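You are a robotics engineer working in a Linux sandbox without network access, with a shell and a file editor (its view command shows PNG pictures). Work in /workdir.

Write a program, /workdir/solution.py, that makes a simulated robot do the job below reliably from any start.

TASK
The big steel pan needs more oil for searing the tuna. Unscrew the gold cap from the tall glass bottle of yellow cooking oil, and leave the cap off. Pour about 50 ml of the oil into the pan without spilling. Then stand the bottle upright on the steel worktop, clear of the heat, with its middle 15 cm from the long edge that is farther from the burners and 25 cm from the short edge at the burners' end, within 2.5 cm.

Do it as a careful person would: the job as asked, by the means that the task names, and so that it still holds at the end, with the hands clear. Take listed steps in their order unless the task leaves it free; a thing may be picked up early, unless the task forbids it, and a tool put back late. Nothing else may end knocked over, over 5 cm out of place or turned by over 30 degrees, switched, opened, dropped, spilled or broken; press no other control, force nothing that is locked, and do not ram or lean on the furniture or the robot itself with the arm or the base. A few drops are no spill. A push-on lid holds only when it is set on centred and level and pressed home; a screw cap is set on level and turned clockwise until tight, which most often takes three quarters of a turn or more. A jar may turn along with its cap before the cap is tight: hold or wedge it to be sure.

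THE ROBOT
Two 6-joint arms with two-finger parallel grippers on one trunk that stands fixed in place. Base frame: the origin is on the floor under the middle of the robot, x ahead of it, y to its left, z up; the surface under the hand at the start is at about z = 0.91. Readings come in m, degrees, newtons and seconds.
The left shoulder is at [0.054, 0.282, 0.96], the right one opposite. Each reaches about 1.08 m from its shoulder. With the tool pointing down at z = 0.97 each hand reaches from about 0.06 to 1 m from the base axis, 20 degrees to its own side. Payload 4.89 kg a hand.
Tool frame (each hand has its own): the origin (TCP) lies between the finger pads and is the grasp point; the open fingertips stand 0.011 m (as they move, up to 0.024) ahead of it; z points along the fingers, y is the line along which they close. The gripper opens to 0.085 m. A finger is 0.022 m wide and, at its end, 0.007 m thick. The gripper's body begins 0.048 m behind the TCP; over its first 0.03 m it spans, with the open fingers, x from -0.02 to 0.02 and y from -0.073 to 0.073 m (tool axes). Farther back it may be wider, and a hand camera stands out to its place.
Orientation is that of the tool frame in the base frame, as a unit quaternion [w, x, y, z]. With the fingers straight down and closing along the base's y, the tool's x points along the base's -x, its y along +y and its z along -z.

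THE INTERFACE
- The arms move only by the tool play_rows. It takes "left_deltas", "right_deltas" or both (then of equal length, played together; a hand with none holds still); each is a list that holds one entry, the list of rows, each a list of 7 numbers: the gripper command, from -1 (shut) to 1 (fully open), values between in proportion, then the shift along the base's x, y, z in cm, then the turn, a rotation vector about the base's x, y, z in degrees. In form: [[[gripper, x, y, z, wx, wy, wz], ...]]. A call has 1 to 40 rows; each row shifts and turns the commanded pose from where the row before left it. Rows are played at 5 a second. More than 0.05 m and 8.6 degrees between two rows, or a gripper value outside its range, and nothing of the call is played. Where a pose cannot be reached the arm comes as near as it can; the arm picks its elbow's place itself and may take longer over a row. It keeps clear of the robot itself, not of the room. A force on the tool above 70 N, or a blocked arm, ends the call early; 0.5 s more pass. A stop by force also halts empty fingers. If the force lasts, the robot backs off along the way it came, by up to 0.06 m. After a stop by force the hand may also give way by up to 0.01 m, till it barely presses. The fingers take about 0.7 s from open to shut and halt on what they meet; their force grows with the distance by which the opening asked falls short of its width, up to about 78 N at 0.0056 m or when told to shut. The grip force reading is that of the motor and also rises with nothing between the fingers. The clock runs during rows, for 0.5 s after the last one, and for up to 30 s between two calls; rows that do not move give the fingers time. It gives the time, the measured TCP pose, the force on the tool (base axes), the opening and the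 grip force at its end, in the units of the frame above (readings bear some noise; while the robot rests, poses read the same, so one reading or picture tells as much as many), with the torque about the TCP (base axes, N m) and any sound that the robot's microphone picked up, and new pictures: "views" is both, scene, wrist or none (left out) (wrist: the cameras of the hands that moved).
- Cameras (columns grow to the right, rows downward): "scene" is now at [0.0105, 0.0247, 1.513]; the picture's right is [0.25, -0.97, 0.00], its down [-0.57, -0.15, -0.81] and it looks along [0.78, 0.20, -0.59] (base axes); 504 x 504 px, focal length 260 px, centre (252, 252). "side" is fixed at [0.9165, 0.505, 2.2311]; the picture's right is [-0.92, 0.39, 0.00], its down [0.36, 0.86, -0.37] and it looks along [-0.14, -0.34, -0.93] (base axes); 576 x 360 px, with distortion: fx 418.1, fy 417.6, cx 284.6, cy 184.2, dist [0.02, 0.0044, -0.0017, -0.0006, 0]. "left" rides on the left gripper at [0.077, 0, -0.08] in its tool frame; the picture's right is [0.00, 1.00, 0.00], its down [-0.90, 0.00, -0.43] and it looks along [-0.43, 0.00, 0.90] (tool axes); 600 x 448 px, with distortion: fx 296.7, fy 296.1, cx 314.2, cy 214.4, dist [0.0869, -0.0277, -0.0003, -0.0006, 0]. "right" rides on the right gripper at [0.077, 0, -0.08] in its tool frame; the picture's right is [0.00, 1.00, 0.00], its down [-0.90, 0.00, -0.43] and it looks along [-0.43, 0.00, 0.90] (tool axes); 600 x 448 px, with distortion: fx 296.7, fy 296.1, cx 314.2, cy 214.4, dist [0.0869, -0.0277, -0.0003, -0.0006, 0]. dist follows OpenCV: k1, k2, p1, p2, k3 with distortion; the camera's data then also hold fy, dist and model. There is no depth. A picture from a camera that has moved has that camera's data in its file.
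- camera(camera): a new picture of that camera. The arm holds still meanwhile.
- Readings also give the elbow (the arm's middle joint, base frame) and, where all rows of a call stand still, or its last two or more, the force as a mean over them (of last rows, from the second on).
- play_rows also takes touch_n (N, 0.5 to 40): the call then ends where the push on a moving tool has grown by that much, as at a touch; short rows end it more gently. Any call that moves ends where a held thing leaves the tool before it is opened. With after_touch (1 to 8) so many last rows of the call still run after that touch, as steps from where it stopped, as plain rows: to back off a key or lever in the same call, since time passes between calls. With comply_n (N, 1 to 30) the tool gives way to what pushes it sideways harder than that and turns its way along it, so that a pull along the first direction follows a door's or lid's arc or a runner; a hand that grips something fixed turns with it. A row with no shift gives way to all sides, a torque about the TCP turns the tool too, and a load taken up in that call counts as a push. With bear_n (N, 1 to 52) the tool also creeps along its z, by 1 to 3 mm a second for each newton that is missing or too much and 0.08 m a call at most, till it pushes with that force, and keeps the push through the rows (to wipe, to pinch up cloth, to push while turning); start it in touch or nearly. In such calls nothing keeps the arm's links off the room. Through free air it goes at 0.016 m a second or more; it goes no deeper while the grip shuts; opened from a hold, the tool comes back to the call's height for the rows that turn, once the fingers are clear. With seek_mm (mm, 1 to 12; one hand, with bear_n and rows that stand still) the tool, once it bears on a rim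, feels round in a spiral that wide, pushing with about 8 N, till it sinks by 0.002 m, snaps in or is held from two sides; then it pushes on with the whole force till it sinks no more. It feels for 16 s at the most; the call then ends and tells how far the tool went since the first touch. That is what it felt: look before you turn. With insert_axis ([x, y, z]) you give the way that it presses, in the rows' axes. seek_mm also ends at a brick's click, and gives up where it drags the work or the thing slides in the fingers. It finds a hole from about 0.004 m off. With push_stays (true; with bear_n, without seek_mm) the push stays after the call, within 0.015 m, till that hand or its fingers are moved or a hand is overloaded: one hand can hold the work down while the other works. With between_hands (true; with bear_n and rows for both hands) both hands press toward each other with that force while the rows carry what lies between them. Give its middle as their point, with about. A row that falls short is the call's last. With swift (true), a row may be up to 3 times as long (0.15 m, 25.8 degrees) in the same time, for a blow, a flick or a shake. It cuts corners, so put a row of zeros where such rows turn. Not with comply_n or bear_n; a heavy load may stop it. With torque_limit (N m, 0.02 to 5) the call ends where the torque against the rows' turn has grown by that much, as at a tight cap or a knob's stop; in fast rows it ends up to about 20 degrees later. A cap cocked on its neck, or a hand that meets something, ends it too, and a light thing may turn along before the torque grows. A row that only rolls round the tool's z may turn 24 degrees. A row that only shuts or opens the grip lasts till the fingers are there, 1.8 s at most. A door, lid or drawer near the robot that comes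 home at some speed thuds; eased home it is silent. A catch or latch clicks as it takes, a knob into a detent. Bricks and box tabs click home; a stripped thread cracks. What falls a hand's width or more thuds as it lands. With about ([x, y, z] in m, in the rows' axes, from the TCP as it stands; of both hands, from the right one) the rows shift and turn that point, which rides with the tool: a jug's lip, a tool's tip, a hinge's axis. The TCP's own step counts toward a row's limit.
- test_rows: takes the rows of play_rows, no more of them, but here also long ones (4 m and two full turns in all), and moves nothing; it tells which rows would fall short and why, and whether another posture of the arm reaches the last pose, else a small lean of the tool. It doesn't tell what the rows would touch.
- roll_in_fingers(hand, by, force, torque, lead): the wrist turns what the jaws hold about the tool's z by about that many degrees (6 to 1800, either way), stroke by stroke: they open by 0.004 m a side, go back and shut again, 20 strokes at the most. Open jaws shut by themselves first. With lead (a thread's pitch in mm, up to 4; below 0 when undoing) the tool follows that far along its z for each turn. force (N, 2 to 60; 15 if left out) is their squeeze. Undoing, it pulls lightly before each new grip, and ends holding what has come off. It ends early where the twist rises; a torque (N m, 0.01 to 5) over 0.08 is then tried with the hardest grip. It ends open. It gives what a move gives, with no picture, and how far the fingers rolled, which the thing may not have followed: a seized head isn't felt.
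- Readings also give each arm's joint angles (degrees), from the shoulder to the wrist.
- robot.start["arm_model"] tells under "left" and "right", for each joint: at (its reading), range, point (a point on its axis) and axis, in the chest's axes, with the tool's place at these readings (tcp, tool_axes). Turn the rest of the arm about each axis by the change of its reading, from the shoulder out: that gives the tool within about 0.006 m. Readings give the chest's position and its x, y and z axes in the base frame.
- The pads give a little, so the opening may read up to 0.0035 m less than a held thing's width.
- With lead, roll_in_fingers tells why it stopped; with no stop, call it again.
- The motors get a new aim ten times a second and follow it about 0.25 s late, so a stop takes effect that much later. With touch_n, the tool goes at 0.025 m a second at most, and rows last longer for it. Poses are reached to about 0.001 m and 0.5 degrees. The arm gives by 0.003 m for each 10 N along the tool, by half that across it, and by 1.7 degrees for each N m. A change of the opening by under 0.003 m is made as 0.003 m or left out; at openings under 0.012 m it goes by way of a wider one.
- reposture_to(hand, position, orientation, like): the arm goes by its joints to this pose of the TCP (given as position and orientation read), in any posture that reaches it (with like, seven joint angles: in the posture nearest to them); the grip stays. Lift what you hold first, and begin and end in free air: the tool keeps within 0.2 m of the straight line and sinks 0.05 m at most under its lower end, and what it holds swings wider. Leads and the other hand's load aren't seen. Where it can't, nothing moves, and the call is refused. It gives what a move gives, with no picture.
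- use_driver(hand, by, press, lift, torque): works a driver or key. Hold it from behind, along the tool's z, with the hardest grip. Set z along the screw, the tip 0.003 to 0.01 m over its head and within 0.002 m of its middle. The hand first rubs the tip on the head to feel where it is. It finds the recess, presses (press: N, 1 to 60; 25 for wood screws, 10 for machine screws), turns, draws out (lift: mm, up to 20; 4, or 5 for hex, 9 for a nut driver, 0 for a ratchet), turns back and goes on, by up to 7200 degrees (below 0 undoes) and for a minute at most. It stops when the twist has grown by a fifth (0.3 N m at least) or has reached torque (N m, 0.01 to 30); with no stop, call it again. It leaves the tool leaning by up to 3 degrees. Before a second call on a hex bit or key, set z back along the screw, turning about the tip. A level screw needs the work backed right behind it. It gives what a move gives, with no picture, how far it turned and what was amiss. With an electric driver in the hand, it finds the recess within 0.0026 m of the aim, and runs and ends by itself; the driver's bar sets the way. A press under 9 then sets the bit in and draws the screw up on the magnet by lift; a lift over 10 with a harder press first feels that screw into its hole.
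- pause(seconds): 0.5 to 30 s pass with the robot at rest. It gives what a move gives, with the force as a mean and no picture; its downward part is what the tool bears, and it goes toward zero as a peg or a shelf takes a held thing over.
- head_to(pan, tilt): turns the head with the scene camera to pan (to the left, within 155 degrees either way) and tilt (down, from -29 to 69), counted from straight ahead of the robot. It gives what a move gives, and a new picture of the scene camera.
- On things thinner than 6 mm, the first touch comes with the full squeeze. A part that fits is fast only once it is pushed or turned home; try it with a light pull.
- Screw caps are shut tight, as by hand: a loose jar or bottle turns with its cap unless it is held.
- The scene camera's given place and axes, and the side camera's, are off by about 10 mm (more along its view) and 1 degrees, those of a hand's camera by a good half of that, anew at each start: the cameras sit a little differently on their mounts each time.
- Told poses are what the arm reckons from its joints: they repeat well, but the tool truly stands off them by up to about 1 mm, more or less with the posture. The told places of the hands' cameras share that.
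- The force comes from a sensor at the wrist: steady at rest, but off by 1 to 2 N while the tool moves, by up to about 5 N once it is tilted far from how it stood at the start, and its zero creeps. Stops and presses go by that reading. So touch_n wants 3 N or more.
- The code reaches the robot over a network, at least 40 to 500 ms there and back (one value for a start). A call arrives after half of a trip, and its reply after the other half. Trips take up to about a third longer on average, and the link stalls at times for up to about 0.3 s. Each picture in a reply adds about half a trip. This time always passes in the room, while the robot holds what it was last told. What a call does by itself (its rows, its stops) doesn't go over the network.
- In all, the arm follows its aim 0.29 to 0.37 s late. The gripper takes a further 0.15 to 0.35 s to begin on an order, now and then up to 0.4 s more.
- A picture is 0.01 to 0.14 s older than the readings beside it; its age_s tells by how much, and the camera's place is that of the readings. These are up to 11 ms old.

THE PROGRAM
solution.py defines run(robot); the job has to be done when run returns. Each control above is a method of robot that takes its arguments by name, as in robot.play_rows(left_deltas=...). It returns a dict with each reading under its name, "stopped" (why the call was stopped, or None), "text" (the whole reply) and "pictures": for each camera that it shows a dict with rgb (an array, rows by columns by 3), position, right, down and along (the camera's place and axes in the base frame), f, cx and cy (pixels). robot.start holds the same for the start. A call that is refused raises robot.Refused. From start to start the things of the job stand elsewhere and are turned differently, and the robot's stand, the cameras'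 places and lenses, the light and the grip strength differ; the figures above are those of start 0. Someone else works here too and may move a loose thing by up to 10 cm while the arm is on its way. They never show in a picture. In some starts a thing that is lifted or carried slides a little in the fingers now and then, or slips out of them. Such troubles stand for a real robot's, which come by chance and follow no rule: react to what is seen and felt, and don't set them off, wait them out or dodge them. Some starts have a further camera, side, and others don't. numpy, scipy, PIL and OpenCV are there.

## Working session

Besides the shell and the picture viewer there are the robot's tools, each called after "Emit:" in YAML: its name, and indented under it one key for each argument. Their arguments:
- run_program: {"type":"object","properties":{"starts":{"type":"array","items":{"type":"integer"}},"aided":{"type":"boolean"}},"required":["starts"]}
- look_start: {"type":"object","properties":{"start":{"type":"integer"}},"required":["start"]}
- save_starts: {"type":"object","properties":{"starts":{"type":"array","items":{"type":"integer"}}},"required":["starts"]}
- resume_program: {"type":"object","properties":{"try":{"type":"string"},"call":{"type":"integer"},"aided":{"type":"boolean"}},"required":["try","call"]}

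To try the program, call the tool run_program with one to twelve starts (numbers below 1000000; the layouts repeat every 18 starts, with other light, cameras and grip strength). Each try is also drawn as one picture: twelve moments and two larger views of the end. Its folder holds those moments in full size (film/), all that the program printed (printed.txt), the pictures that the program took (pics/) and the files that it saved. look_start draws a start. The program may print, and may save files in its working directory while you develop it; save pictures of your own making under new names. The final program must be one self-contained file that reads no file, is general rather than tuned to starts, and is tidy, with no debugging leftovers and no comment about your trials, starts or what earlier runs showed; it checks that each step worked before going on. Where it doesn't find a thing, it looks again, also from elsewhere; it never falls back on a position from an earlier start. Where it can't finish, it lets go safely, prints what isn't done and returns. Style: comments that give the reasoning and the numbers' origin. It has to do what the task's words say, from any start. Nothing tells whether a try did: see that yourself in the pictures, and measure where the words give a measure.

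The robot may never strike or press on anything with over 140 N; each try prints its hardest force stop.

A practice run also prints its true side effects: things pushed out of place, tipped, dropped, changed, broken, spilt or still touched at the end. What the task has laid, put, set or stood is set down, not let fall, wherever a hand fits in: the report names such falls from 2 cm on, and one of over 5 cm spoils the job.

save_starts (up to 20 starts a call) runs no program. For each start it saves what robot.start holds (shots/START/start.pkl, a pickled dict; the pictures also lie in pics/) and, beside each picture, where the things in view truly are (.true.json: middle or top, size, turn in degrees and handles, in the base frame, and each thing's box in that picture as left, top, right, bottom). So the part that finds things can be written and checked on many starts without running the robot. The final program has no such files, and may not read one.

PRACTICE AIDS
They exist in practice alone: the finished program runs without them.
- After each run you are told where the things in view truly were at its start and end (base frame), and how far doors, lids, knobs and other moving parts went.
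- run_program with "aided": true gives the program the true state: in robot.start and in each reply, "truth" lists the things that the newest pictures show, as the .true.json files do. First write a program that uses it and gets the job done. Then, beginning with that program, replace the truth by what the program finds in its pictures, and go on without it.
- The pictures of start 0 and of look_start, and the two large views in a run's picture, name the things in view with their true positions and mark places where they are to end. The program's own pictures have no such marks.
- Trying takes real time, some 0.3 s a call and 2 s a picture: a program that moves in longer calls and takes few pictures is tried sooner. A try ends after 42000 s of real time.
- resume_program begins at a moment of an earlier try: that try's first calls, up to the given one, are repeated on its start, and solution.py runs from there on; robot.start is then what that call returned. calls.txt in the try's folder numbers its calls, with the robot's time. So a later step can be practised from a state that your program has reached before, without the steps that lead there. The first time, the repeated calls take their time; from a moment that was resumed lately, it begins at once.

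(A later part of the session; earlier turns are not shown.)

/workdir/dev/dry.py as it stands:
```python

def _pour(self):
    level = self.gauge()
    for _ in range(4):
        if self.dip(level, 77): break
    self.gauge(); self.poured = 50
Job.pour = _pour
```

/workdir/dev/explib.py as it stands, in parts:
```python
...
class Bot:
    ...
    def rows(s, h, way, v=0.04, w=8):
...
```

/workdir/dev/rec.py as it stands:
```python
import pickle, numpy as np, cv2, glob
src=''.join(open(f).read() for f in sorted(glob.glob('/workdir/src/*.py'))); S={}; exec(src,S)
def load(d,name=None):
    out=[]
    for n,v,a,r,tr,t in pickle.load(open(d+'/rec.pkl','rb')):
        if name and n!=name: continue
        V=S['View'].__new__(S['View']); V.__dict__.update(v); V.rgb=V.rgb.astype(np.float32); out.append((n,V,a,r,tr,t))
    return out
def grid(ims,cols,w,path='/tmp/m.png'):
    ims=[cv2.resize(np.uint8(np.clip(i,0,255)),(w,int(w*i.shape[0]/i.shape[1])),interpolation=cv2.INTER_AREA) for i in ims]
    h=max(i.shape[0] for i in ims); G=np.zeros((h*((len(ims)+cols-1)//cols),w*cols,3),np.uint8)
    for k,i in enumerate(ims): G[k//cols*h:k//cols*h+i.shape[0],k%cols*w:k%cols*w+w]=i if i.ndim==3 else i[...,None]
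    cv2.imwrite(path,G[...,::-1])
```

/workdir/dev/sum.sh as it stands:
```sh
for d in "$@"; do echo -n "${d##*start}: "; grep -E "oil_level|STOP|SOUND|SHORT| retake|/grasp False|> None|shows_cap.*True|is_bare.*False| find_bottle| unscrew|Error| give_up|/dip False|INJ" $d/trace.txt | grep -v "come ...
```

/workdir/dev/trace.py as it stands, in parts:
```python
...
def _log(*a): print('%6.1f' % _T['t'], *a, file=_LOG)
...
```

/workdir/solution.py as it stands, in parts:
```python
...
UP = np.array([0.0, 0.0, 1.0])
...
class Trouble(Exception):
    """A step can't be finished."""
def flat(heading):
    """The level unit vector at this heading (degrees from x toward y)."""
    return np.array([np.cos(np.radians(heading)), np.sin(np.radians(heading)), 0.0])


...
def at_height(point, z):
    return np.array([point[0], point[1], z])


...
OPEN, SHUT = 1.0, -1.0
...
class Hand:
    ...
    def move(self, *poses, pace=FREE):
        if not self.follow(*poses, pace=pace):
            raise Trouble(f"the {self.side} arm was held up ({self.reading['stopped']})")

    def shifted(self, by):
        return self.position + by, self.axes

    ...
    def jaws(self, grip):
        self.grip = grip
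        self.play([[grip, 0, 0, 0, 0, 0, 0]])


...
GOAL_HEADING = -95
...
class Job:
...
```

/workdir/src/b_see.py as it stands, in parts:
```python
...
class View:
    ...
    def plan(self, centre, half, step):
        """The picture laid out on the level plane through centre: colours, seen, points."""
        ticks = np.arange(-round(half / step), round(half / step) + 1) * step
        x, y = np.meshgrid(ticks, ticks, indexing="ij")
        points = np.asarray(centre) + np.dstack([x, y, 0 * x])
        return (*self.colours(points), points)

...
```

Emit:
run_program:
  starts: [18,19,20,21,22,29,31]
  aided: true

```text
start 18: the program ran to its end; ended at 213 s after 93 calls; force stops 0; side effects: none; picture: runs/010_start18/film.png
truly, at the start (base frame, m): canola oil bottle middle [0.595, 0.002, 1.054], turned 33.0 degrees; saute pan middle [0.992, 0.256, 0.993], turned 38.0 degrees; island back strip top [0.42, -0.38, 0.91], turned 90.0 degrees; lid middle [0.595, 0.002, 1.191], turned 33.0 degrees
truly, at the end (base frame, m): canola oil bottle middle [0.44, 0.145, 1.054], turned 84.0 degrees; saute pan middle [0.992, 0.256, 0.993], turned 38.0 degrees; island back strip top [0.42, -0.38, 0.91], turned 90.0 degrees; pepper mill middle [0.61, -0.54, 1.0], turned 90.0 degrees; lid middle [0.442, -0.256, 0.92], turned -82.0 degrees
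truly, parts that move: pilot igniter button slides from 0 (shut) to 5 (open) mm: -0 at the start, -0 to -0 on the way, -0 at the end; timer dial turns from 0 (shut) to 240 (open) degrees: 0 at the start, 0 to 0 on the way, 0 at the end; left burner knob turns from 0 (shut) to 180 (open) degrees: 0 at the start, 0 to 0 on the way, 0 at the end; timer start button slides from 0 (shut) to 2 (open) mm: -0 at the start, -0 to -0 on the way, -0 at the end
Done: the cap is off, 50 ml are in the pan, the bottle stands at its place.

start 19: the program ran to its end; ended at 188 s after 97 calls; force stops 0; side effects: none; picture: runs/010_start19/film.png
truly, at the start (base frame, m): canola oil bottle middle [0.658, -0.24, 1.054], turned 0.0 degrees; saute pan middle [0.942, 0.206, 0.993], turned 38.0 degrees; island back strip top [0.37, -0.43, 0.91], turned 90.0 degrees; lid middle [0.658, -0.24, 1.191], turned 0.0 degrees
truly, at the end (base frame, m): canola oil bottle middle [0.389, 0.097, 1.054], turned -95.0 degrees; saute pan middle [0.942, 0.206, 0.993], turned 38.0 degrees; island back strip top [0.37, -0.43, 0.91], turned 90.0 degrees; pepper mill middle [0.56, -0.59, 1.0], turned 90.0 degrees; lid middle [0.381, -0.267, 0.92], turned 97.0 degrees; timer dial middle [0.58, -0.424, 0.941], turned to 0.0 degrees (shut 0.0, open 240.0); timer start button middle [0.596, -0.479, 0.934], slid to -0.0 (shut 0.0, open 0.002); kitchen timer middle [0.58, -0.45, 0.921], turned 90.0 degrees
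truly, parts that move: timer dial turns from 0 (shut) to 240 (open) degrees: 0 at the start, 0 to 0 on the way, 0 at the end; timer start button slides from 0 (shut) to 2 (open) mm: -0 at the start, -0 to -0 on the way, -0 at the end; pilot igniter button slides from 0 (shut) to 5 (open) mm: -0 at the start, -0 to -0 on the way, -0 at the end; left burner knob turns from 0 (shut) to 180 (open) degrees: 0 at the start, 0 to 0 on the way, 0 at the end; right burner knob turns from 0 (shut) to 180 (open) degrees: 0 at the start, 0 to 0 on the way, 0 at the end
Done: the cap is off, 50 ml are in the pan, the bottle stands at its place.

start 20: the program ran to its end; ended at 177 s after 77 calls; force stops 0; side effects: none; picture: runs/010_start20/film.png
truly, at the start (base frame, m): canola oil bottle middle [0.623, -0.28, 1.054], turned 176.0 degrees; saute pan middle [0.942, 0.206, 0.993], turned 38.0 degrees; island back strip top [0.37, -0.43, 0.91], turned 90.0 degrees; lid middle [0.623, -0.28, 1.191], turned 176.0 degrees
truly, at the end (base frame, m): canola oil bottle middle [0.39, 0.096, 1.054], turned 85.0 degrees; saute pan middle [0.942, 0.206, 0.993], turned 38.0 degrees; island back strip top [0.37, -0.43, 0.91], turned 90.0 degrees; pepper mill middle [0.56, -0.59, 1.0], turned 90.0 degrees; lid middle [0.393, -0.26, 0.92], turned -81.0 degrees; timer dial middle [0.58, -0.424, 0.941], turned to 0.0 degrees (shut 0.0, open 240.0); timer start button middle [0.596, -0.479, 0.934], slid to -0.0 (shut 0.0, open 0.002); kitchen timer middle [0.58, -0.45, 0.921], turned 90.0 degrees
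truly, parts that move: timer dial turns from 0 (shut) to 240 (open) degrees: 0 at the start, 0 to 0 on the way, 0 at the end; timer start button slides from 0 (shut) to 2 (open) mm: -0 at the start, -0 to -0 on the way, -0 at the end; pilot igniter button slides from 0 (shut) to 5 (open) mm: -0 at the start, -0 to -0 on the way, -0 at the end; left burner knob turns from 0 (shut) to 180 (open) degrees: 0 at the start, 0 to 0 on the way, 0 at the end; right burner knob turns from 0 (shut) to 180 (open) degrees: 0 at the start, 0 to 0 on the way, 0 at the end
Done: the cap is off, 50 ml are in the pan, the bottle stands at its place.

start 21: the program ran to its end; ended at 173 s after 88 calls; force stops 0; side effects: none; picture: runs/010_start21/film.png
truly, at the start (base frame, m): canola oil bottle middle [0.561, -0.105, 1.054], turned 101.0 degrees; saute pan middle [0.942, 0.206, 0.993], turned 38.0 degrees; island back strip top [0.37, -0.43, 0.91], turned 90.0 degrees; lid middle [0.561, -0.105, 1.191], turned 101.0 degrees
truly, at the end (base frame, m): canola oil bottle middle [0.385, 0.096, 1.054], turned 85.0 degrees; saute pan middle [0.942, 0.206, 0.993], turned 38.0 degrees; island back strip top [0.37, -0.43, 0.91], turned 90.0 degrees; pepper mill middle [0.56, -0.59, 1.0], turned 90.0 degrees; lid middle [0.384, -0.257, 0.92], turned -74.0 degrees; timer dial middle [0.58, -0.424, 0.941], turned to 0.0 degrees (shut 0.0, open 240.0); timer start button middle [0.596, -0.479, 0.934], slid to -0.0 (shut 0.0, open 0.002); kitchen timer middle [0.58, -0.45, 0.921], turned 90.0 degrees
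truly, parts that move: timer dial turns from 0 (shut) to 240 (open) degrees: 0 at the start, 0 to 0 on the way, 0 at the end; timer start button slides from 0 (shut) to 2 (open) mm: -0 at the start, -0 to -0 on the way, -0 at the end; pilot igniter button slides from 0 (shut) to 5 (open) mm: -0 at the start, -0 to -0 on the way, -0 at the end; left burner knob turns from 0 (shut) to 180 (open) degrees: 0 at the start, 0 to 0 on the way, 0 at the end; right burner knob turns from 0 (shut) to 180 (open) degrees: 0 at the start, 0 to 0 on the way, 0 at the end
Done: the cap is off, 50 ml are in the pan, the bottle stands at its place.

start 22: the program ran to its end; ended at 183 s after 93 calls; force stops 0; side effects: none; picture: runs/010_start22/film.png
truly, at the start (base frame, m): canola oil bottle middle [0.674, -0.212, 1.054], turned 15.0 degrees; saute pan middle [0.942, 0.206, 0.993], turned 38.0 degrees; island back strip top [0.37, -0.43, 0.91], turned 90.0 degrees; lid middle [0.674, -0.212, 1.191], turned 15.0 degrees
truly, at the end (base frame, m): canola oil bottle middle [0.39, 0.096, 1.054], turned 84.0 degrees; saute pan middle [0.942, 0.206, 0.993], turned 38.0 degrees; island back strip top [0.37, -0.43, 0.91], turned 90.0 degrees; pepper mill middle [0.56, -0.59, 1.0], turned 90.0 degrees; lid middle [0.388, -0.259, 0.92], turned -82.0 degrees; timer dial middle [0.58, -0.424, 0.941], turned to 0.0 degrees (shut 0.0, open 240.0); timer start button middle [0.596, -0.479, 0.934], slid to -0.0 (shut 0.0, open 0.002); kitchen timer middle [0.58, -0.45, 0.921], turned 90.0 degrees
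truly, parts that move: timer dial turns from 0 (shut) to 240 (open) degrees: 0 at the start, 0 to 0 on the way, 0 at the end; timer start button slides from 0 (shut) to 2 (open) mm: -0 at the start, -0 to -0 on the way, -0 at the end; pilot igniter button slides from 0 (shut) to 5 (open) mm: -0 at the start, -0 to -0 on the way, -0 at the end; left burner knob turns from 0 (shut) to 180 (open) degrees: 0 at the start, 0 to 0 on the way, 0 at the end; right burner knob turns from 0 (shut) to 180 (open) degrees: 0 at the start, 0 to 0 on the way, 0 at the end
Done: the cap is off, 50 ml are in the pan, the bottle stands at its place.

start 29: the program ran to its end; ended at 187 s after 95 calls; force stops 0; side effects: none; picture: runs/010_start29/film.png
truly, at the start (base frame, m): canola oil bottle middle [0.574, -0.184, 1.054], turned -177.0 degrees; saute pan middle [0.942, 0.256, 0.993], turned 38.0 degrees; island back strip top [0.37, -0.38, 0.91], turned 90.0 degrees; lid middle [0.574, -0.184, 1.191], turned -177.0 degrees
truly, at the end (base frame, m): canola oil bottle middle [0.386, 0.15, 1.054], turned -95.0 degrees; saute pan middle [0.942, 0.256, 0.993], turned 38.0 degrees; island back strip top [0.37, -0.38, 0.91], turned 90.0 degrees; pepper mill middle [0.56, -0.54, 1.0], turned 90.0 degrees; lid middle [0.389, -0.258, 0.92], turned 97.0 degrees; timer dial middle [0.58, -0.374, 0.941], turned to 0.0 degrees (shut 0.0, open 240.0); timer start button middle [0.596, -0.429, 0.934], slid to -0.0 (shut 0.0, open 0.002); kitchen timer middle [0.58, -0.4, 0.921], turned 90.0 degrees
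truly, parts that move: timer dial turns from 0 (shut) to 240 (open) degrees: 0 at the start, 0 to 0 on the way, 0 at the end; timer start button slides from 0 (shut) to 2 (open) mm: -0 at the start, -0 to -0 on the way, -0 at the end; pilot igniter button slides from 0 (shut) to 5 (open) mm: -0 at the start, -0 to -0 on the way, -0 at the end; left burner knob turns from 0 (shut) to 180 (open) degrees: 0 at the start, 0 to 0 on the way, 0 at the end; right burner knob turns from 0 (shut) to 180 (open) degrees: 0 at the start, 0 to 0 on the way, 0 at the end
Done: the cap is off, 50 ml are in the pan, the bottle stands at its place.

start 31: the program ran to its end; ended at 237 s after 93 calls; force stops 0; side effects: none; picture: runs/010_start31/film.png
truly, at the start (base frame, m): canola oil bottle middle [0.537, -0.133, 1.054], turned 4.0 degrees; saute pan middle [0.942, 0.256, 0.993], turned 38.0 degrees; island back strip top [0.37, -0.38, 0.91], turned 90.0 degrees; lid middle [0.537, -0.133, 1.191], turned 4.0 degrees
truly, at the end (base frame, m): canola oil bottle middle [0.392, 0.147, 1.054], turned 84.0 degrees; saute pan middle [0.942, 0.256, 0.993], turned 38.0 degrees; island back strip top [0.37, -0.38, 0.91], turned 90.0 degrees; pepper mill middle [0.56, -0.54, 1.0], turned 90.0 degrees; lid middle [0.389, -0.257, 0.92], turned -83.0 degrees; timer dial middle [0.58, -0.374, 0.941], turned to 0.0 degrees (shut 0.0, open 240.0); timer start button middle [0.596, -0.429, 0.934], slid to -0.0 (shut 0.0, open 0.002); kitchen timer middle [0.58, -0.4, 0.921], turned 90.0 degrees
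truly, parts that move: timer dial turns from 0 (shut) to 240 (open) degrees: 0 at the start, 0 to 0 on the way, 0 at the end; timer start button slides from 0 (shut) to 2 (open) mm: -0 at the start, -0 to -0 on the way, -0 at the end; pilot igniter button slides from 0 (shut) to 5 (open) mm: -0 at the start, -0 to -0 on the way, -0 at the end; left burner knob turns from 0 (shut) to 180 (open) degrees: 0 at the start, 0 to 0 on the way, 0 at the end; right burner knob turns from 0 (shut) to 180 (open) degrees: 0 at the start, 0 to 0 on the way, 0 at the end
Done: the cap is off, 50 ml are in the pan, the bottle stands at its place.
```

```bash
cd /workdir; bash dev/sum.sh runs/010*
```

```text
18: find_bottle;0.0658;0.0662;unscrew;0.0662;0.0656;0.0658;
19: find_bottle;0.0794;retake;0.0806;unscrew;0.0804;0.0808;0.0802;
20: find_bottle;0.0902;0.0906;unscrew;0.0904;0.0906;0.0908;
21: find_bottle;0.0800;0.0800;unscrew;0.0800;0.0800;retake;0.0800;
22: find_bottle;0.0840;0.0846;unscrew;0.0852;0.0848;0.0848;
29: find_bottle;0.0768;0.0776;unscrew;0.0782;0.0762;0.0780;
31: find_bottle;0.0928;0.0930;unscrew;0.0932;0.0930;0.0930;
```

```bash
cd /workdir; cat > dev/inj.py <<'EOF'

_LAYOUT = {(0.595, 0.002): 0, (0.658, -0.24): 1, (0.623, -0.28): 2, (0.561, -0.105): 3, (0.674, -0.212): 4, (0.536, -0.222): 5, (0.646, -0.095): 6, (0.623, -0.115): 7, (0.607, -0.096): 8}
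_USED = {}
def _hit(job, layout, key, nth=0):
    if _LAYOUT.get(tuple([t for t in job.robot.start['truth'] if 'bottle' in t['name']][0]['centre'][:2])) != layout: return False
    _USED[key] = _USED.get(key, -1) + 1
    if _USED[key] == nth: _log('INJ', key); return True
_fb, _lp, _pl, _pc = Job.find_bottle, Job.locate_pan, Job.lift_to, Job.put_cap_down
def find_bottle(s):
    foot, yaw = _fb(s); h = -40 + (yaw + 85) % 90 - 45
    if _hit(s, 0, 'nearer9'): foot = foot + 0.09 * flat(h)
    if _hit(s, 1, 'side7'): foot = foot + 0.07 * flat(h + 90)
    if _hit(s, 2, 'nearer1'): foot = foot + 0.013 * flat(h)
    if _hit(s, 3, 'yaw'): yaw += 14
    if _hit(s, 4, 'farther3'): foot = foot - 0.03 * flat(h)
    return foot, yaw
def locate_pan(s):
    return _lp(s) + (np.array([0.03, -0.06, 0]) if _hit(s, 0, 'pan') else 0)
def lift_to(s, foot, heading, clearance=0.015):
    if _hit(s, 5, 'drop') or (clearance > 0.016 and _hit(s, 6, 'drop')) or (heading == GOAL_HEADING and _hit(s, 7, 'drop')):
        play = s.left.play; calls = []
        def faulty(rows, **k):
            calls.append(1)
            if len(calls) < 2: return play(rows, **k)
            del s.left.play
            play([[0.6 if 1 <= i < 5 else -1, *r[1:]] for i, r in enumerate(rows[:6])]); return False
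        s.left.play = faulty
    return _pl(s, foot, heading, clearance)
def put_cap_down(s):
    for layout, up in ((3, 0.0), (4, 0.03)):
        if _hit(s, layout, 'cap'):
            s.right.move(s.right.shifted(up * UP)); s.right.jaws(0.0); s.right.move((at_height(s.right.position, 1.25), s.right.axes)); s.right.jaws(SHUT)
    return _pc(s)
_tp = Job.tip
def tip(s, pan, angles):
    r = _tp(s, pan, angles)
    if _hit(s, 8, 'giveup'): raise Trouble('test')
    return r
Job.find_bottle, Job.locate_pan, Job.lift_to, Job.put_cap_down, Job.tip = find_bottle, locate_pan, lift_to, put_cap_down, tip
EOF
cat src/*.py dev/dry.py dev/inj.py dev/trace.py > solution.py
```

```text
(no output)
```

Emit:
run_program:
  starts: [36,37,38,39,40,41,42,43,44]
  aided: true

```text
start 36: the program ran to its end; ended at 250 s after 118 calls; force stops 0; side effects: none; picture: runs/011_start36/film.png
truly, at the start (base frame, m): canola oil bottle middle [0.595, 0.002, 1.054], turned 33.0 degrees; saute pan middle [0.992, 0.256, 0.993], turned 38.0 degrees; island back strip top [0.42, -0.38, 0.91], turned 90.0 degrees; lid middle [0.595, 0.002, 1.191], turned 33.0 degrees
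truly, at the end (base frame, m): canola oil bottle middle [0.434, 0.143, 1.054], turned 85.0 degrees; saute pan middle [0.992, 0.256, 0.993], turned 38.0 degrees; island back strip top [0.42, -0.38, 0.91], turned 90.0 degrees; pepper mill middle [0.61, -0.54, 1.0], turned 90.0 degrees; lid middle [0.432, -0.26, 0.92], turned -81.0 degrees
truly, parts that move: pilot igniter button slides from 0 (shut) to 5 (open) mm: -0 at the start, -0 to -0 on the way, -0 at the end; timer dial turns from 0 (shut) to 240 (open) degrees: 0 at the start, 0 to 0 on the way, 0 at the end; left burner knob turns from 0 (shut) to 180 (open) degrees: 0 at the start, 0 to 0 on the way, 0 at the end; timer start button slides from 0 (shut) to 2 (open) mm: -0 at the start, -0 to -0 on the way, -0 at the end
Done: the cap is off, 50 ml are in the pan, the bottle stands at its place.

start 37: the program ran to its end; ended at 195 s after 91 calls; force stops 0; side effects: none; picture: runs/011_start37/film.png
truly, at the start (base frame, m): canola oil bottle middle [0.658, -0.24, 1.054], turned 0.0 degrees; saute pan middle [0.942, 0.206, 0.993], turned 38.0 degrees; island back strip top [0.37, -0.43, 0.91], turned 90.0 degrees; lid middle [0.658, -0.24, 1.191], turned 0.0 degrees
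truly, at the end (base frame, m): canola oil bottle middle [0.387, 0.1, 1.054], turned -93.0 degrees; saute pan middle [0.942, 0.206, 0.993], turned 38.0 degrees; island back strip top [0.37, -0.43, 0.91], turned 90.0 degrees; pepper mill middle [0.56, -0.59, 1.0], turned 90.0 degrees; lid middle [0.39, -0.259, 0.92], turned 104.0 degrees; timer dial middle [0.58, -0.424, 0.941], turned to 0.0 degrees (shut 0.0, open 240.0); timer start button middle [0.596, -0.479, 0.934], slid to -0.0 (shut 0.0, open 0.002); kitchen timer middle [0.58, -0.45, 0.921], turned 90.0 degrees
truly, parts that move: timer dial turns from 0 (shut) to 240 (open) degrees: 0 at the start, 0 to 0 on the way, 0 at the end; timer start button slides from 0 (shut) to 2 (open) mm: -0 at the start, -0 to -0 on the way, -0 at the end; pilot igniter button slides from 0 (shut) to 5 (open) mm: -0 at the start, -0 to -0 on the way, -0 at the end; left burner knob turns from 0 (shut) to 180 (open) degrees: 0 at the start, 0 to 0 on the way, 0 at the end; right burner knob turns from 0 (shut) to 180 (open) degrees: 0 at the start, 0 to 0 on the way, 0 at the end
Done: the cap is off, 50 ml are in the pan, the bottle stands at its place.

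start 38: the program ran to its end; ended at 209 s after 95 calls; force stops 0; side effects: none; picture: runs/011_start38/film.png
truly, at the start (base frame, m): canola oil bottle middle [0.623, -0.28, 1.054], turned 176.0 degrees; saute pan middle [0.942, 0.206, 0.993], turned 38.0 degrees; island back strip top [0.37, -0.43, 0.91], turned 90.0 degrees; lid middle [0.623, -0.28, 1.191], turned 176.0 degrees; timer dial middle [0.58, -0.424, 0.941], turned to 0.0 degrees (shut 0.0, open 240.0)
truly, at the end (base frame, m): canola oil bottle middle [0.392, 0.101, 1.054], turned 86.0 degrees; saute pan middle [0.942, 0.206, 0.993], turned 38.0 degrees; island back strip top [0.37, -0.43, 0.91], turned 90.0 degrees; pepper mill middle [0.56, -0.59, 1.0], turned 90.0 degrees; lid middle [0.389, -0.262, 0.92], turned 99.0 degrees; timer dial middle [0.58, -0.424, 0.941], turned to 0.0 degrees (shut 0.0, open 240.0); timer start button middle [0.596, -0.479, 0.934], slid to -0.0 (shut 0.0, open 0.002); kitchen timer middle [0.58, -0.45, 0.921], turned 90.0 degrees
truly, parts that move: timer dial turns from 0 (shut) to 240 (open) degrees: 0 at the start, 0 to 0 on the way, 0 at the end; timer start button slides from 0 (shut) to 2 (open) mm: -0 at the start, -0 to -0 on the way, -0 at the end; pilot igniter button slides from 0 (shut) to 5 (open) mm: -0 at the start, -0 to -0 on the way, -0 at the end; left burner knob turns from 0 (shut) to 180 (open) degrees: 0 at the start, 0 to 0 on the way, 0 at the end; right burner knob turns from 0 (shut) to 180 (open) degrees: 0 at the start, 0 to 0 on the way, 0 at the end
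Done: the cap is off, 50 ml are in the pan, the bottle stands at its place.

start 39: the program ran to its end; ended at 260 s after 111 calls; force stops 0; side effects: none; picture: runs/011_start39/film.png
truly, at the start (base frame, m): canola oil bottle middle [0.561, -0.105, 1.054], turned 101.0 degrees; saute pan middle [0.942, 0.206, 0.993], turned 38.0 degrees; island back strip top [0.37, -0.43, 0.91], turned 90.0 degrees; lid middle [0.561, -0.105, 1.191], turned 101.0 degrees
truly, at the end (base frame, m): canola oil bottle middle [0.382, 0.098, 1.054], turned 84.0 degrees; saute pan middle [0.942, 0.206, 0.993], turned 38.0 degrees; island back strip top [0.37, -0.43, 0.91], turned 90.0 degrees; pepper mill middle [0.56, -0.59, 1.0], turned 90.0 degrees; lid middle [0.383, -0.261, 0.92], turned -81.0 degrees; timer dial middle [0.58, -0.424, 0.941], turned to 0.0 degrees (shut 0.0, open 240.0); timer start button middle [0.596, -0.479, 0.934], slid to -0.0 (shut 0.0, open 0.002); kitchen timer middle [0.58, -0.45, 0.921], turned 90.0 degrees
truly, parts that move: timer dial turns from 0 (shut) to 240 (open) degrees: 0 at the start, 0 to 0 on the way, 0 at the end; timer start button slides from 0 (shut) to 2 (open) mm: -0 at the start, -0 to -0 on the way, -0 at the end; pilot igniter button slides from 0 (shut) to 5 (open) mm: -0 at the start, -0 to -0 on the way, -0 at the end; left burner knob turns from 0 (shut) to 180 (open) degrees: 0 at the start, 0 to 0 on the way, 0 at the end; right burner knob turns from 0 (shut) to 180 (open) degrees: 0 at the start, 0 to 0 on the way, 0 at the end
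The cap slipped out of the fingers.
Done: the cap is off, 50 ml are in the pan, the bottle stands at its place.

start 40: the program ran to its end; ended at 384 s after 189 calls; force stops 0; side effects: none; picture: runs/011_start40/film.png
truly, at the start (base frame, m): canola oil bottle middle [0.674, -0.212, 1.054], turned 15.0 degrees; saute pan middle [0.942, 0.206, 0.993], turned 38.0 degrees; island back strip top [0.37, -0.43, 0.91], turned 90.0 degrees; lid middle [0.674, -0.212, 1.191], turned 15.0 degrees
truly, at the end (base frame, m): canola oil bottle middle [0.387, 0.093, 1.054], turned -95.0 degrees; saute pan middle [0.942, 0.206, 0.993], turned 38.0 degrees; island back strip top [0.37, -0.43, 0.91], turned 90.0 degrees; pepper mill middle [0.56, -0.59, 1.0], turned 90.0 degrees; timer dial middle [0.58, -0.424, 0.941], turned to 0.0 degrees (shut 0.0, open 240.0); lid middle [0.394, -0.25, 0.92], turned -73.0 degrees; timer start button middle [0.596, -0.479, 0.934], slid to -0.0 (shut 0.0, open 0.002); kitchen timer middle [0.58, -0.45, 0.921], turned 90.0 degrees
truly, parts that move: timer dial turns from 0 (shut) to 240 (open) degrees: 0 at the start, 0 to 0 on the way, 0 at the end; timer start button slides from 0 (shut) to 2 (open) mm: -0 at the start, -0 to -0 on the way, -0 at the end; pilot igniter button slides from 0 (shut) to 5 (open) mm: -0 at the start, -0 to -0 on the way, -0 at the end; left burner knob turns from 0 (shut) to 180 (open) degrees: 0 at the start, 0 to 0 on the way, 0 at the end; right burner knob turns from 0 (shut) to 180 (open) degrees: 0 at the start, 0 to 0 on the way, 0 at the end
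The cap slipped out of the fingers.
Done: the cap is off, 50 ml are in the pan, the bottle stands at its place.

start 41: the program ran to its end; ended at 68 s after 41 calls; force stops 0; side effects: none; picture: runs/011_start41/film.png
truly, at the start (base frame, m): canola oil bottle middle [0.536, -0.222, 1.054], turned -80.0 degrees; saute pan middle [0.942, 0.206, 0.993], turned 38.0 degrees; island back strip top [0.37, -0.43, 0.91], turned 90.0 degrees; lid middle [0.536, -0.222, 1.191], turned -80.0 degrees
truly, at the end (base frame, m): canola oil bottle middle [0.555, -0.191, 1.054], turned -109.0 degrees; saute pan middle [0.942, 0.206, 0.993], turned 38.0 degrees; island back strip top [0.37, -0.43, 0.91], turned 90.0 degrees; lid middle [0.555, -0.191, 1.191], turned -109.0 degrees; burner grate middle [0.857, -0.113, 0.92], turned 91.0 degrees; drip bowl middle [0.857, -0.113, 0.893], turned 90.0 degrees; pilot igniter button middle [0.708, -0.325, 0.923], slid to -0.0 (shut 0.0, open 0.005); burner grate middle [0.857, 0.171, 0.92], turned 90.0 degrees; pepper mill middle [0.56, -0.59, 1.0], turned 90.0 degrees; drip bowl middle [0.857, 0.171, 0.893], turned 90.0 degrees; timer dial middle [0.58, -0.424, 0.941], turned to 0.0 degrees (shut 0.0, open 240.0); left burner knob middle [0.795, -0.325, 0.926], turned to 0.0 degrees (shut 0.0, open 180.0); timer start button middle [0.596, -0.479, 0.934], slid to -0.0 (shut 0.0, open 0.002); kitchen timer middle [0.58, -0.45, 0.921], turned 90.0 degrees
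truly, parts that move: timer dial turns from 0 (shut) to 240 (open) degrees: 0 at the start, 0 to 0 on the way, 0 at the end; timer start button slides from 0 (shut) to 2 (open) mm: -0 at the start, -0 to -0 on the way, -0 at the end; pilot igniter button slides from 0 (shut) to 5 (open) mm: -0 at the start, -0 to -0 on the way, -0 at the end; left burner knob turns from 0 (shut) to 180 (open) degrees: 0 at the start, 0 to 0 on the way, 0 at the end; right burner knob turns from 0 (shut) to 180 (open) degrees: 0 at the start, 0 to 0 on the way, 0 at the end
Not done: unscrewing the cap, pouring 50 ml into the pan, standing the bottle at its place (0 ml poured). Reason: the bottle doesn't stand where it was let go.

start 42: the program ran to its end; ended at 359 s after 157 calls; force stops 0; side effects: none; picture: runs/011_start42/film.png
truly, at the start (base frame, m): canola oil bottle middle [0.646, -0.095, 1.054], turned 53.0 degrees; saute pan middle [0.992, 0.256, 0.993], turned 38.0 degrees; island back strip top [0.42, -0.38, 0.91], turned 90.0 degrees; lid middle [0.646, -0.095, 1.191], turned 53.0 degrees
truly, at the end (base frame, m): canola oil bottle middle [0.552, -0.001, 1.054], turned -117.0 degrees; saute pan middle [0.992, 0.256, 0.993], turned 38.0 degrees; island back strip top [0.42, -0.38, 0.91], turned 90.0 degrees; lid middle [0.552, -0.001, 1.191], turned -117.0 degrees; burner grate middle [0.907, 0.221, 0.92], turned 90.0 degrees; drip bowl middle [0.907, 0.221, 0.893], turned 90.0 degrees; burner grate middle [0.907, -0.063, 0.92], turned 91.0 degrees; drip bowl middle [0.907, -0.063, 0.893], turned 90.0 degrees; pilot igniter button middle [0.758, -0.275, 0.923], slid to -0.0 (shut 0.0, open 0.005); pepper mill middle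 [0.61, -0.54, 1.0], turned 90.0 degrees
truly, parts that move: pilot igniter button slides from 0 (shut) to 5 (open) mm: -0 at the start, -0 to -0 on the way, -0 at the end; timer dial turns from 0 (shut) to 240 (open) degrees: 0 at the start, 0 to 0 on the way, 0 at the end; left burner knob turns from 0 (shut) to 180 (open) degrees: 0 at the start, 0 to 0 on the way, 0 at the end; timer start button slides from 0 (shut) to 2 (open) mm: -0 at the start, -0 to -0 on the way, -0 at the end; right burner knob turns from 0 (shut) to 180 (open) degrees: 0 at the start, 0 to 0 on the way, 0 at the end
Not done: unscrewing the cap, pouring 50 ml into the pan, standing the bottle at its place (0 ml poured). Reason: the bottle couldn't be grasped with a clear face in view.

start 43: the program ran to its end; ended at 174 s after 79 calls; force stops 0; side effects: none; picture: runs/011_start43/film.png
truly, at the start (base frame, m): canola oil bottle middle [0.623, -0.115, 1.054], turned -12.0 degrees; saute pan middle [0.942, 0.256, 0.993], turned 38.0 degrees; island back strip top [0.37, -0.38, 0.91], turned 90.0 degrees; lid middle [0.623, -0.115, 1.191], turned -12.0 degrees
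truly, at the end (base frame, m): canola oil bottle middle [0.495, 0.003, 1.054], turned -50.0 degrees; saute pan middle [0.942, 0.256, 0.993], turned 38.0 degrees; island back strip top [0.37, -0.38, 0.91], turned 90.0 degrees; pepper mill middle [0.56, -0.54, 1.0], turned 90.0 degrees; burner grate middle [0.857, 0.222, 0.92], turned 90.0 degrees; drip bowl middle [0.857, 0.222, 0.893], turned 90.0 degrees; lid middle [0.388, -0.26, 0.92], turned 107.0 degrees; timer dial middle [0.58, -0.374, 0.941], turned to 0.0 degrees (shut 0.0, open 240.0); timer start button middle [0.596, -0.429, 0.934], slid to -0.0 (shut 0.0, open 0.002); kitchen timer middle [0.58, -0.4, 0.921], turned 90.0 degrees
truly, parts that move: timer dial turns from 0 (shut) to 240 (open) degrees: 0 at the start, 0 to 0 on the way, 0 at the end; timer start button slides from 0 (shut) to 2 (open) mm: -0 at the start, -0 to -0 on the way, -0 at the end; pilot igniter button slides from 0 (shut) to 5 (open) mm: -0 at the start, -0 to -0 on the way, -0 at the end; left burner knob turns from 0 (shut) to 180 (open) degrees: 0 at the start, 0 to 0 on the way, 0 at the end; right burner knob turns from 0 (shut) to 180 (open) degrees: 0 at the start, 0 to 0 on the way, 0 at the end
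Not done: standing the bottle at its place (50 ml poured). Reason: the bottle doesn't stand where it was let go.

start 44: the program ran to its end; ended at 216 s after 112 calls; force stops 0; side effects: none; picture: runs/011_start44/film.png
truly, at the start (base frame, m): canola oil bottle middle [0.607, -0.096, 1.054], turned 139.0 degrees; saute pan middle [0.992, 0.256, 0.993], turned 38.0 degrees; island back strip top [0.42, -0.38, 0.91], turned 90.0 degrees; lid middle [0.607, -0.096, 1.191], turned 139.0 degrees
truly, at the end (base frame, m): canola oil bottle middle [0.633, 0.14, 1.054], turned -55.0 degrees; saute pan middle [0.992, 0.256, 0.993], turned 38.0 degrees; island back strip top [0.42, -0.38, 0.91], turned 90.0 degrees; burner grate middle [0.907, 0.222, 0.92], turned 90.0 degrees; drip bowl middle [0.907, 0.222, 0.893], turned 90.0 degrees; timer dial middle [0.63, -0.374, 0.941], turned to 0.0 degrees (shut 0.0, open 240.0); pilot igniter button middle [0.758, -0.275, 0.923], slid to -0.0 (shut 0.0, open 0.005); kitchen timer middle [0.63, -0.4, 0.921], turned 90.0 degrees; timer start button middle [0.646, -0.429, 0.934], slid to -0.0 (shut 0.0, open 0.002); lid middle [0.434, -0.263, 0.92], turned 98.0 degrees; left burner knob middle [0.845, -0.275, 0.926], turned to 0.0 degrees (shut 0.0, open 180.0); pepper mill middle [0.61, -0.54, 1.0], turned 90.0 degrees
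truly, parts that move: pilot igniter button slides from 0 (shut) to 5 (open) mm: -0 at the start, -0 to -0 on the way, -0 at the end; timer dial turns from 0 (shut) to 240 (open) degrees: 0 at the start, 0 to 0 on the way, 0 at the end; left burner knob turns from 0 (shut) to 180 (open) degrees: 0 at the start, 0 to 0 on the way, 0 at the end; timer start button slides from 0 (shut) to 2 (open) mm: -0 at the start, -0 to -0 on the way, -0 at the end; right burner knob turns from 0 (shut) to 180 (open) degrees: 0 at the start, 0 to 0 on the way, 0 at the end
Not done: pouring 50 ml into the pan, standing the bottle at its place (0 ml poured). Reason: test.
```

```bash
cd /workdir; bash dev/sum.sh runs/011*
```

```text
36: find_bottle;INJ nearer9;find_foot None;/grasp False;find_bottle;0.0846;0.0850;unscrew;0.0858;INJ pan;0.0848;/dip False;0.0852;0.0850;
37: find_bottle;INJ side7;/grasp False;find_bottle;0.0804;0.0808;unscrew;0.0816;0.0804;0.0812;
38: find_bottle;INJ nearer1;/grasp False;find_bottle;0.0892;0.0898;unscrew;0.0912;0.0890;0.0898;
39: find_bottle;INJ yaw;0.0912;0.0912;unscrew;INJ cap;shows_cap True;unscrew;STOP roll_in_fingers it turns too hard, or the strokes slip, at about 1.61 N m;shows_cap True;unscrew;0.0928;0.0914;0.0914;
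40: find_bottle;INJ farther3;/grasp False;find_bottle;0.0886;retake;0.0886;0.0888;unscrew;INJ cap;shows_cap True;unscrew;0.0900;0.0864;0.0888;
41: find_bottle;0.0786;INJ drop;retake;find_foot None;find_foot None;find_foot None;give_up;
42: find_bottle;0.0864;0.0864;0.0864;give_up;
43: find_bottle;0.0798;0.0800;unscrew;0.0802;0.0802;0.0804;INJ drop;retake;find_foot None;find_foot None;find_foot None;give_up;
44: find_bottle;0.0896;0.0888;retake;0.0896;unscrew;0.0896;0.0892;INJ giveup;give_up;
```

```bash
cd /workdir; grep -h print_share runs/011_start42/trace.txt | sed 's/.*0.91\]//' | tr '\n' ' '; python - <<'EOF'
import sys; sys.path.insert(0,'/workdir/dev')
from rec import *
print(sorted(round(r,3) for d in glob.glob('runs/01[01]*') for n,V,a,r,tr,t in load(d,'print_share') if r>0.02))
a=[x for x in load('runs/011_start42','print_share') if 0.05<x[3]<0.1]
ims=[a[0][1].rgb[::-1,::-1]]+[load('runs/011_start%d'%s,'find_foot')[-3][1].rgb[::-1,::-1] for s in (41,43,44)]
grid(ims,2,540)
EOF
```

```text
 -37.2978) -> 0.3011  -114.7163) -> 0.0171  -70.0783) -> 0.0853  -114.8904) -> 0.1624  -115.0641) -> 0.0166  -69.9510) -> 0.0637  -114.9377) -> 0.3041  -115.0122) -> 0.0209  -70.0720) -> 0.0977  -115.0899) -> 0.1701 [0.02, 0.021, 0.027, 0.027, 0.029, 0.03, 0.032, 0.033, 0.033, 0.034, 0.034, 0.035, 0.036, 0.039, 0.05, 0.05, 0.062, 0.062, 0.064, 0.072, 0.085, 0.098, 0.115, 0.147, 0.162, 0.17, 0.273, 0.276, 0.286, 0.298, 0.301, 0.304, 0.307]
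```

View /tmp/m.png

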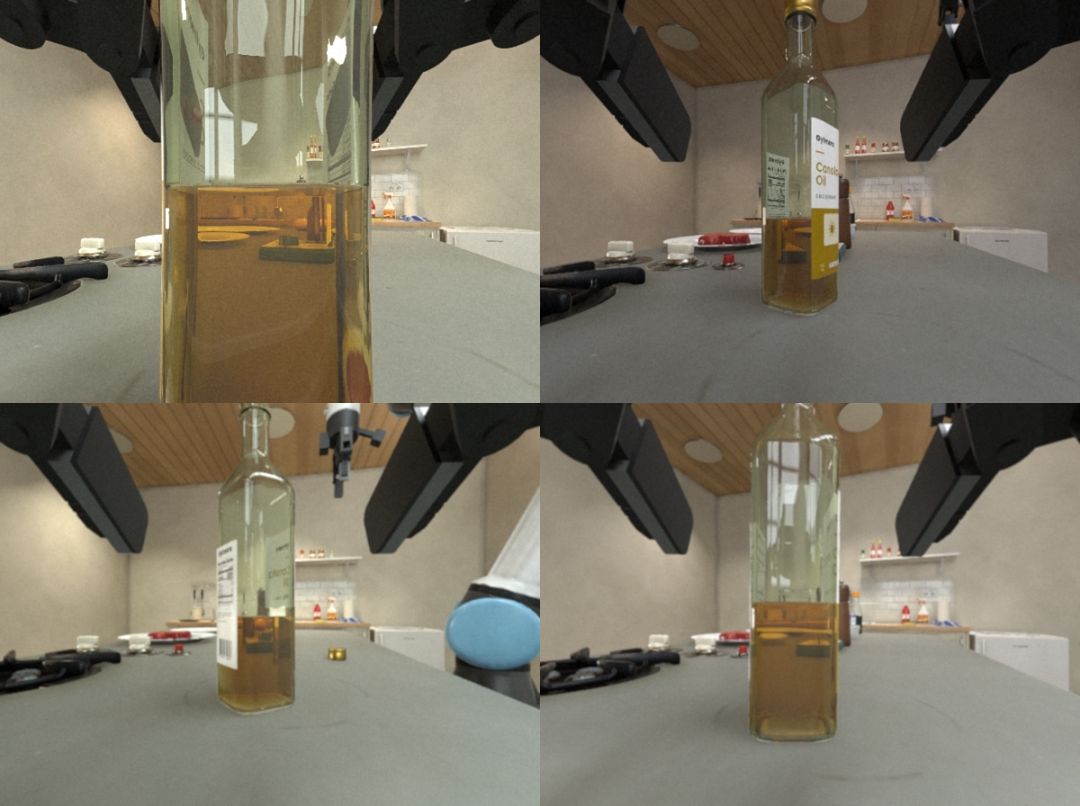

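```bash
cd /workdir && cat > dev/t6.py <<'EOF'
import sys; sys.path.insert(0,'/workdir/dev')
from rec import *
from scipy import ndimage
R={}; ims=[]; sc=[]
for d in sorted(glob.glob('runs/0*')):
    if not glob.glob(d+'/rec.pkl'): continue
    for n,V,a,r,tr,t in load(d):
        if n=='print_share':
            yaw=[x for x in tr if 'bottle' in x['name']][0]['yaw']; k=round((yaw-a[1])/90)%4
            c,seen,_=S['face_view'](V,a[0],a[1],0.02,np.arange(0.10,0.125,0.0005)); up=ndimage.gaussian_filter(S['amber'](c),1)[ndimage.binary_erosion(seen,iterations=3)]
            g=np.mean(S['gold'](c)[seen])
            c,seen,_=S['face_view'](V,a[0],a[1],0.02,np.arange(0.037,0.045,0.0005)); lo=np.median(S['amber'](c)[seen])
            R.setdefault(k%2 and k,[]).append((g,np.percentile(up,92)-np.percentile(up,30),lo-np.percentile(up,30)))
        if n=='shows_cap' and not r:
            c,seen,pts=V.plan(a[0],0.10,0.0005); rad=0.0135/0.0005*np.array([.9,.95,1,1.05,1.1])
            pk,s1=S['best_circle'](c,seen,rad,np.ones(seen.shape)); far=np.linalg.norm(pts-a[0],axis=2)>0.035
            _,s2=S['best_circle'](c,seen&far,rad,np.ones(seen.shape)); sc.append('%.2f/%.2f@%.0f'%(s1,s2,1000*np.linalg.norm(pts[pk]-a[0])))
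            c=c.copy(); cv2.circle(c,pk[::-1],2,(255,0,0),-1); ims.append(c[50:-50,50:-50])
for k,v in R.items(): print(k,len(v),np.min(v,0).round(3),np.max(v,0).round(3))
print(*sc); grid(ims[:8],4,270)
EOF
python dev/t6.py
```

```text
3 9 [0.06  0.505 1.539] [0.138 1.117 1.861]
0 58 [0.    0.019 0.641] [0.069 0.392 1.085]
1 10 [ 0.     0.043 -0.028] [0.    0.106 0.033]
0.59/0.42@6 0.52/0.41@5 0.55/0.42@9 0.56/0.42@7 0.58/0.39@8 0.54/0.41@3 0.58/0.42@6 0.59/0.43@10 0.50/0.42@5 0.53/0.41@6 0.57/0.43@5 0.52/0.43@5 0.53/0.43@4 0.55/0.43@2
```

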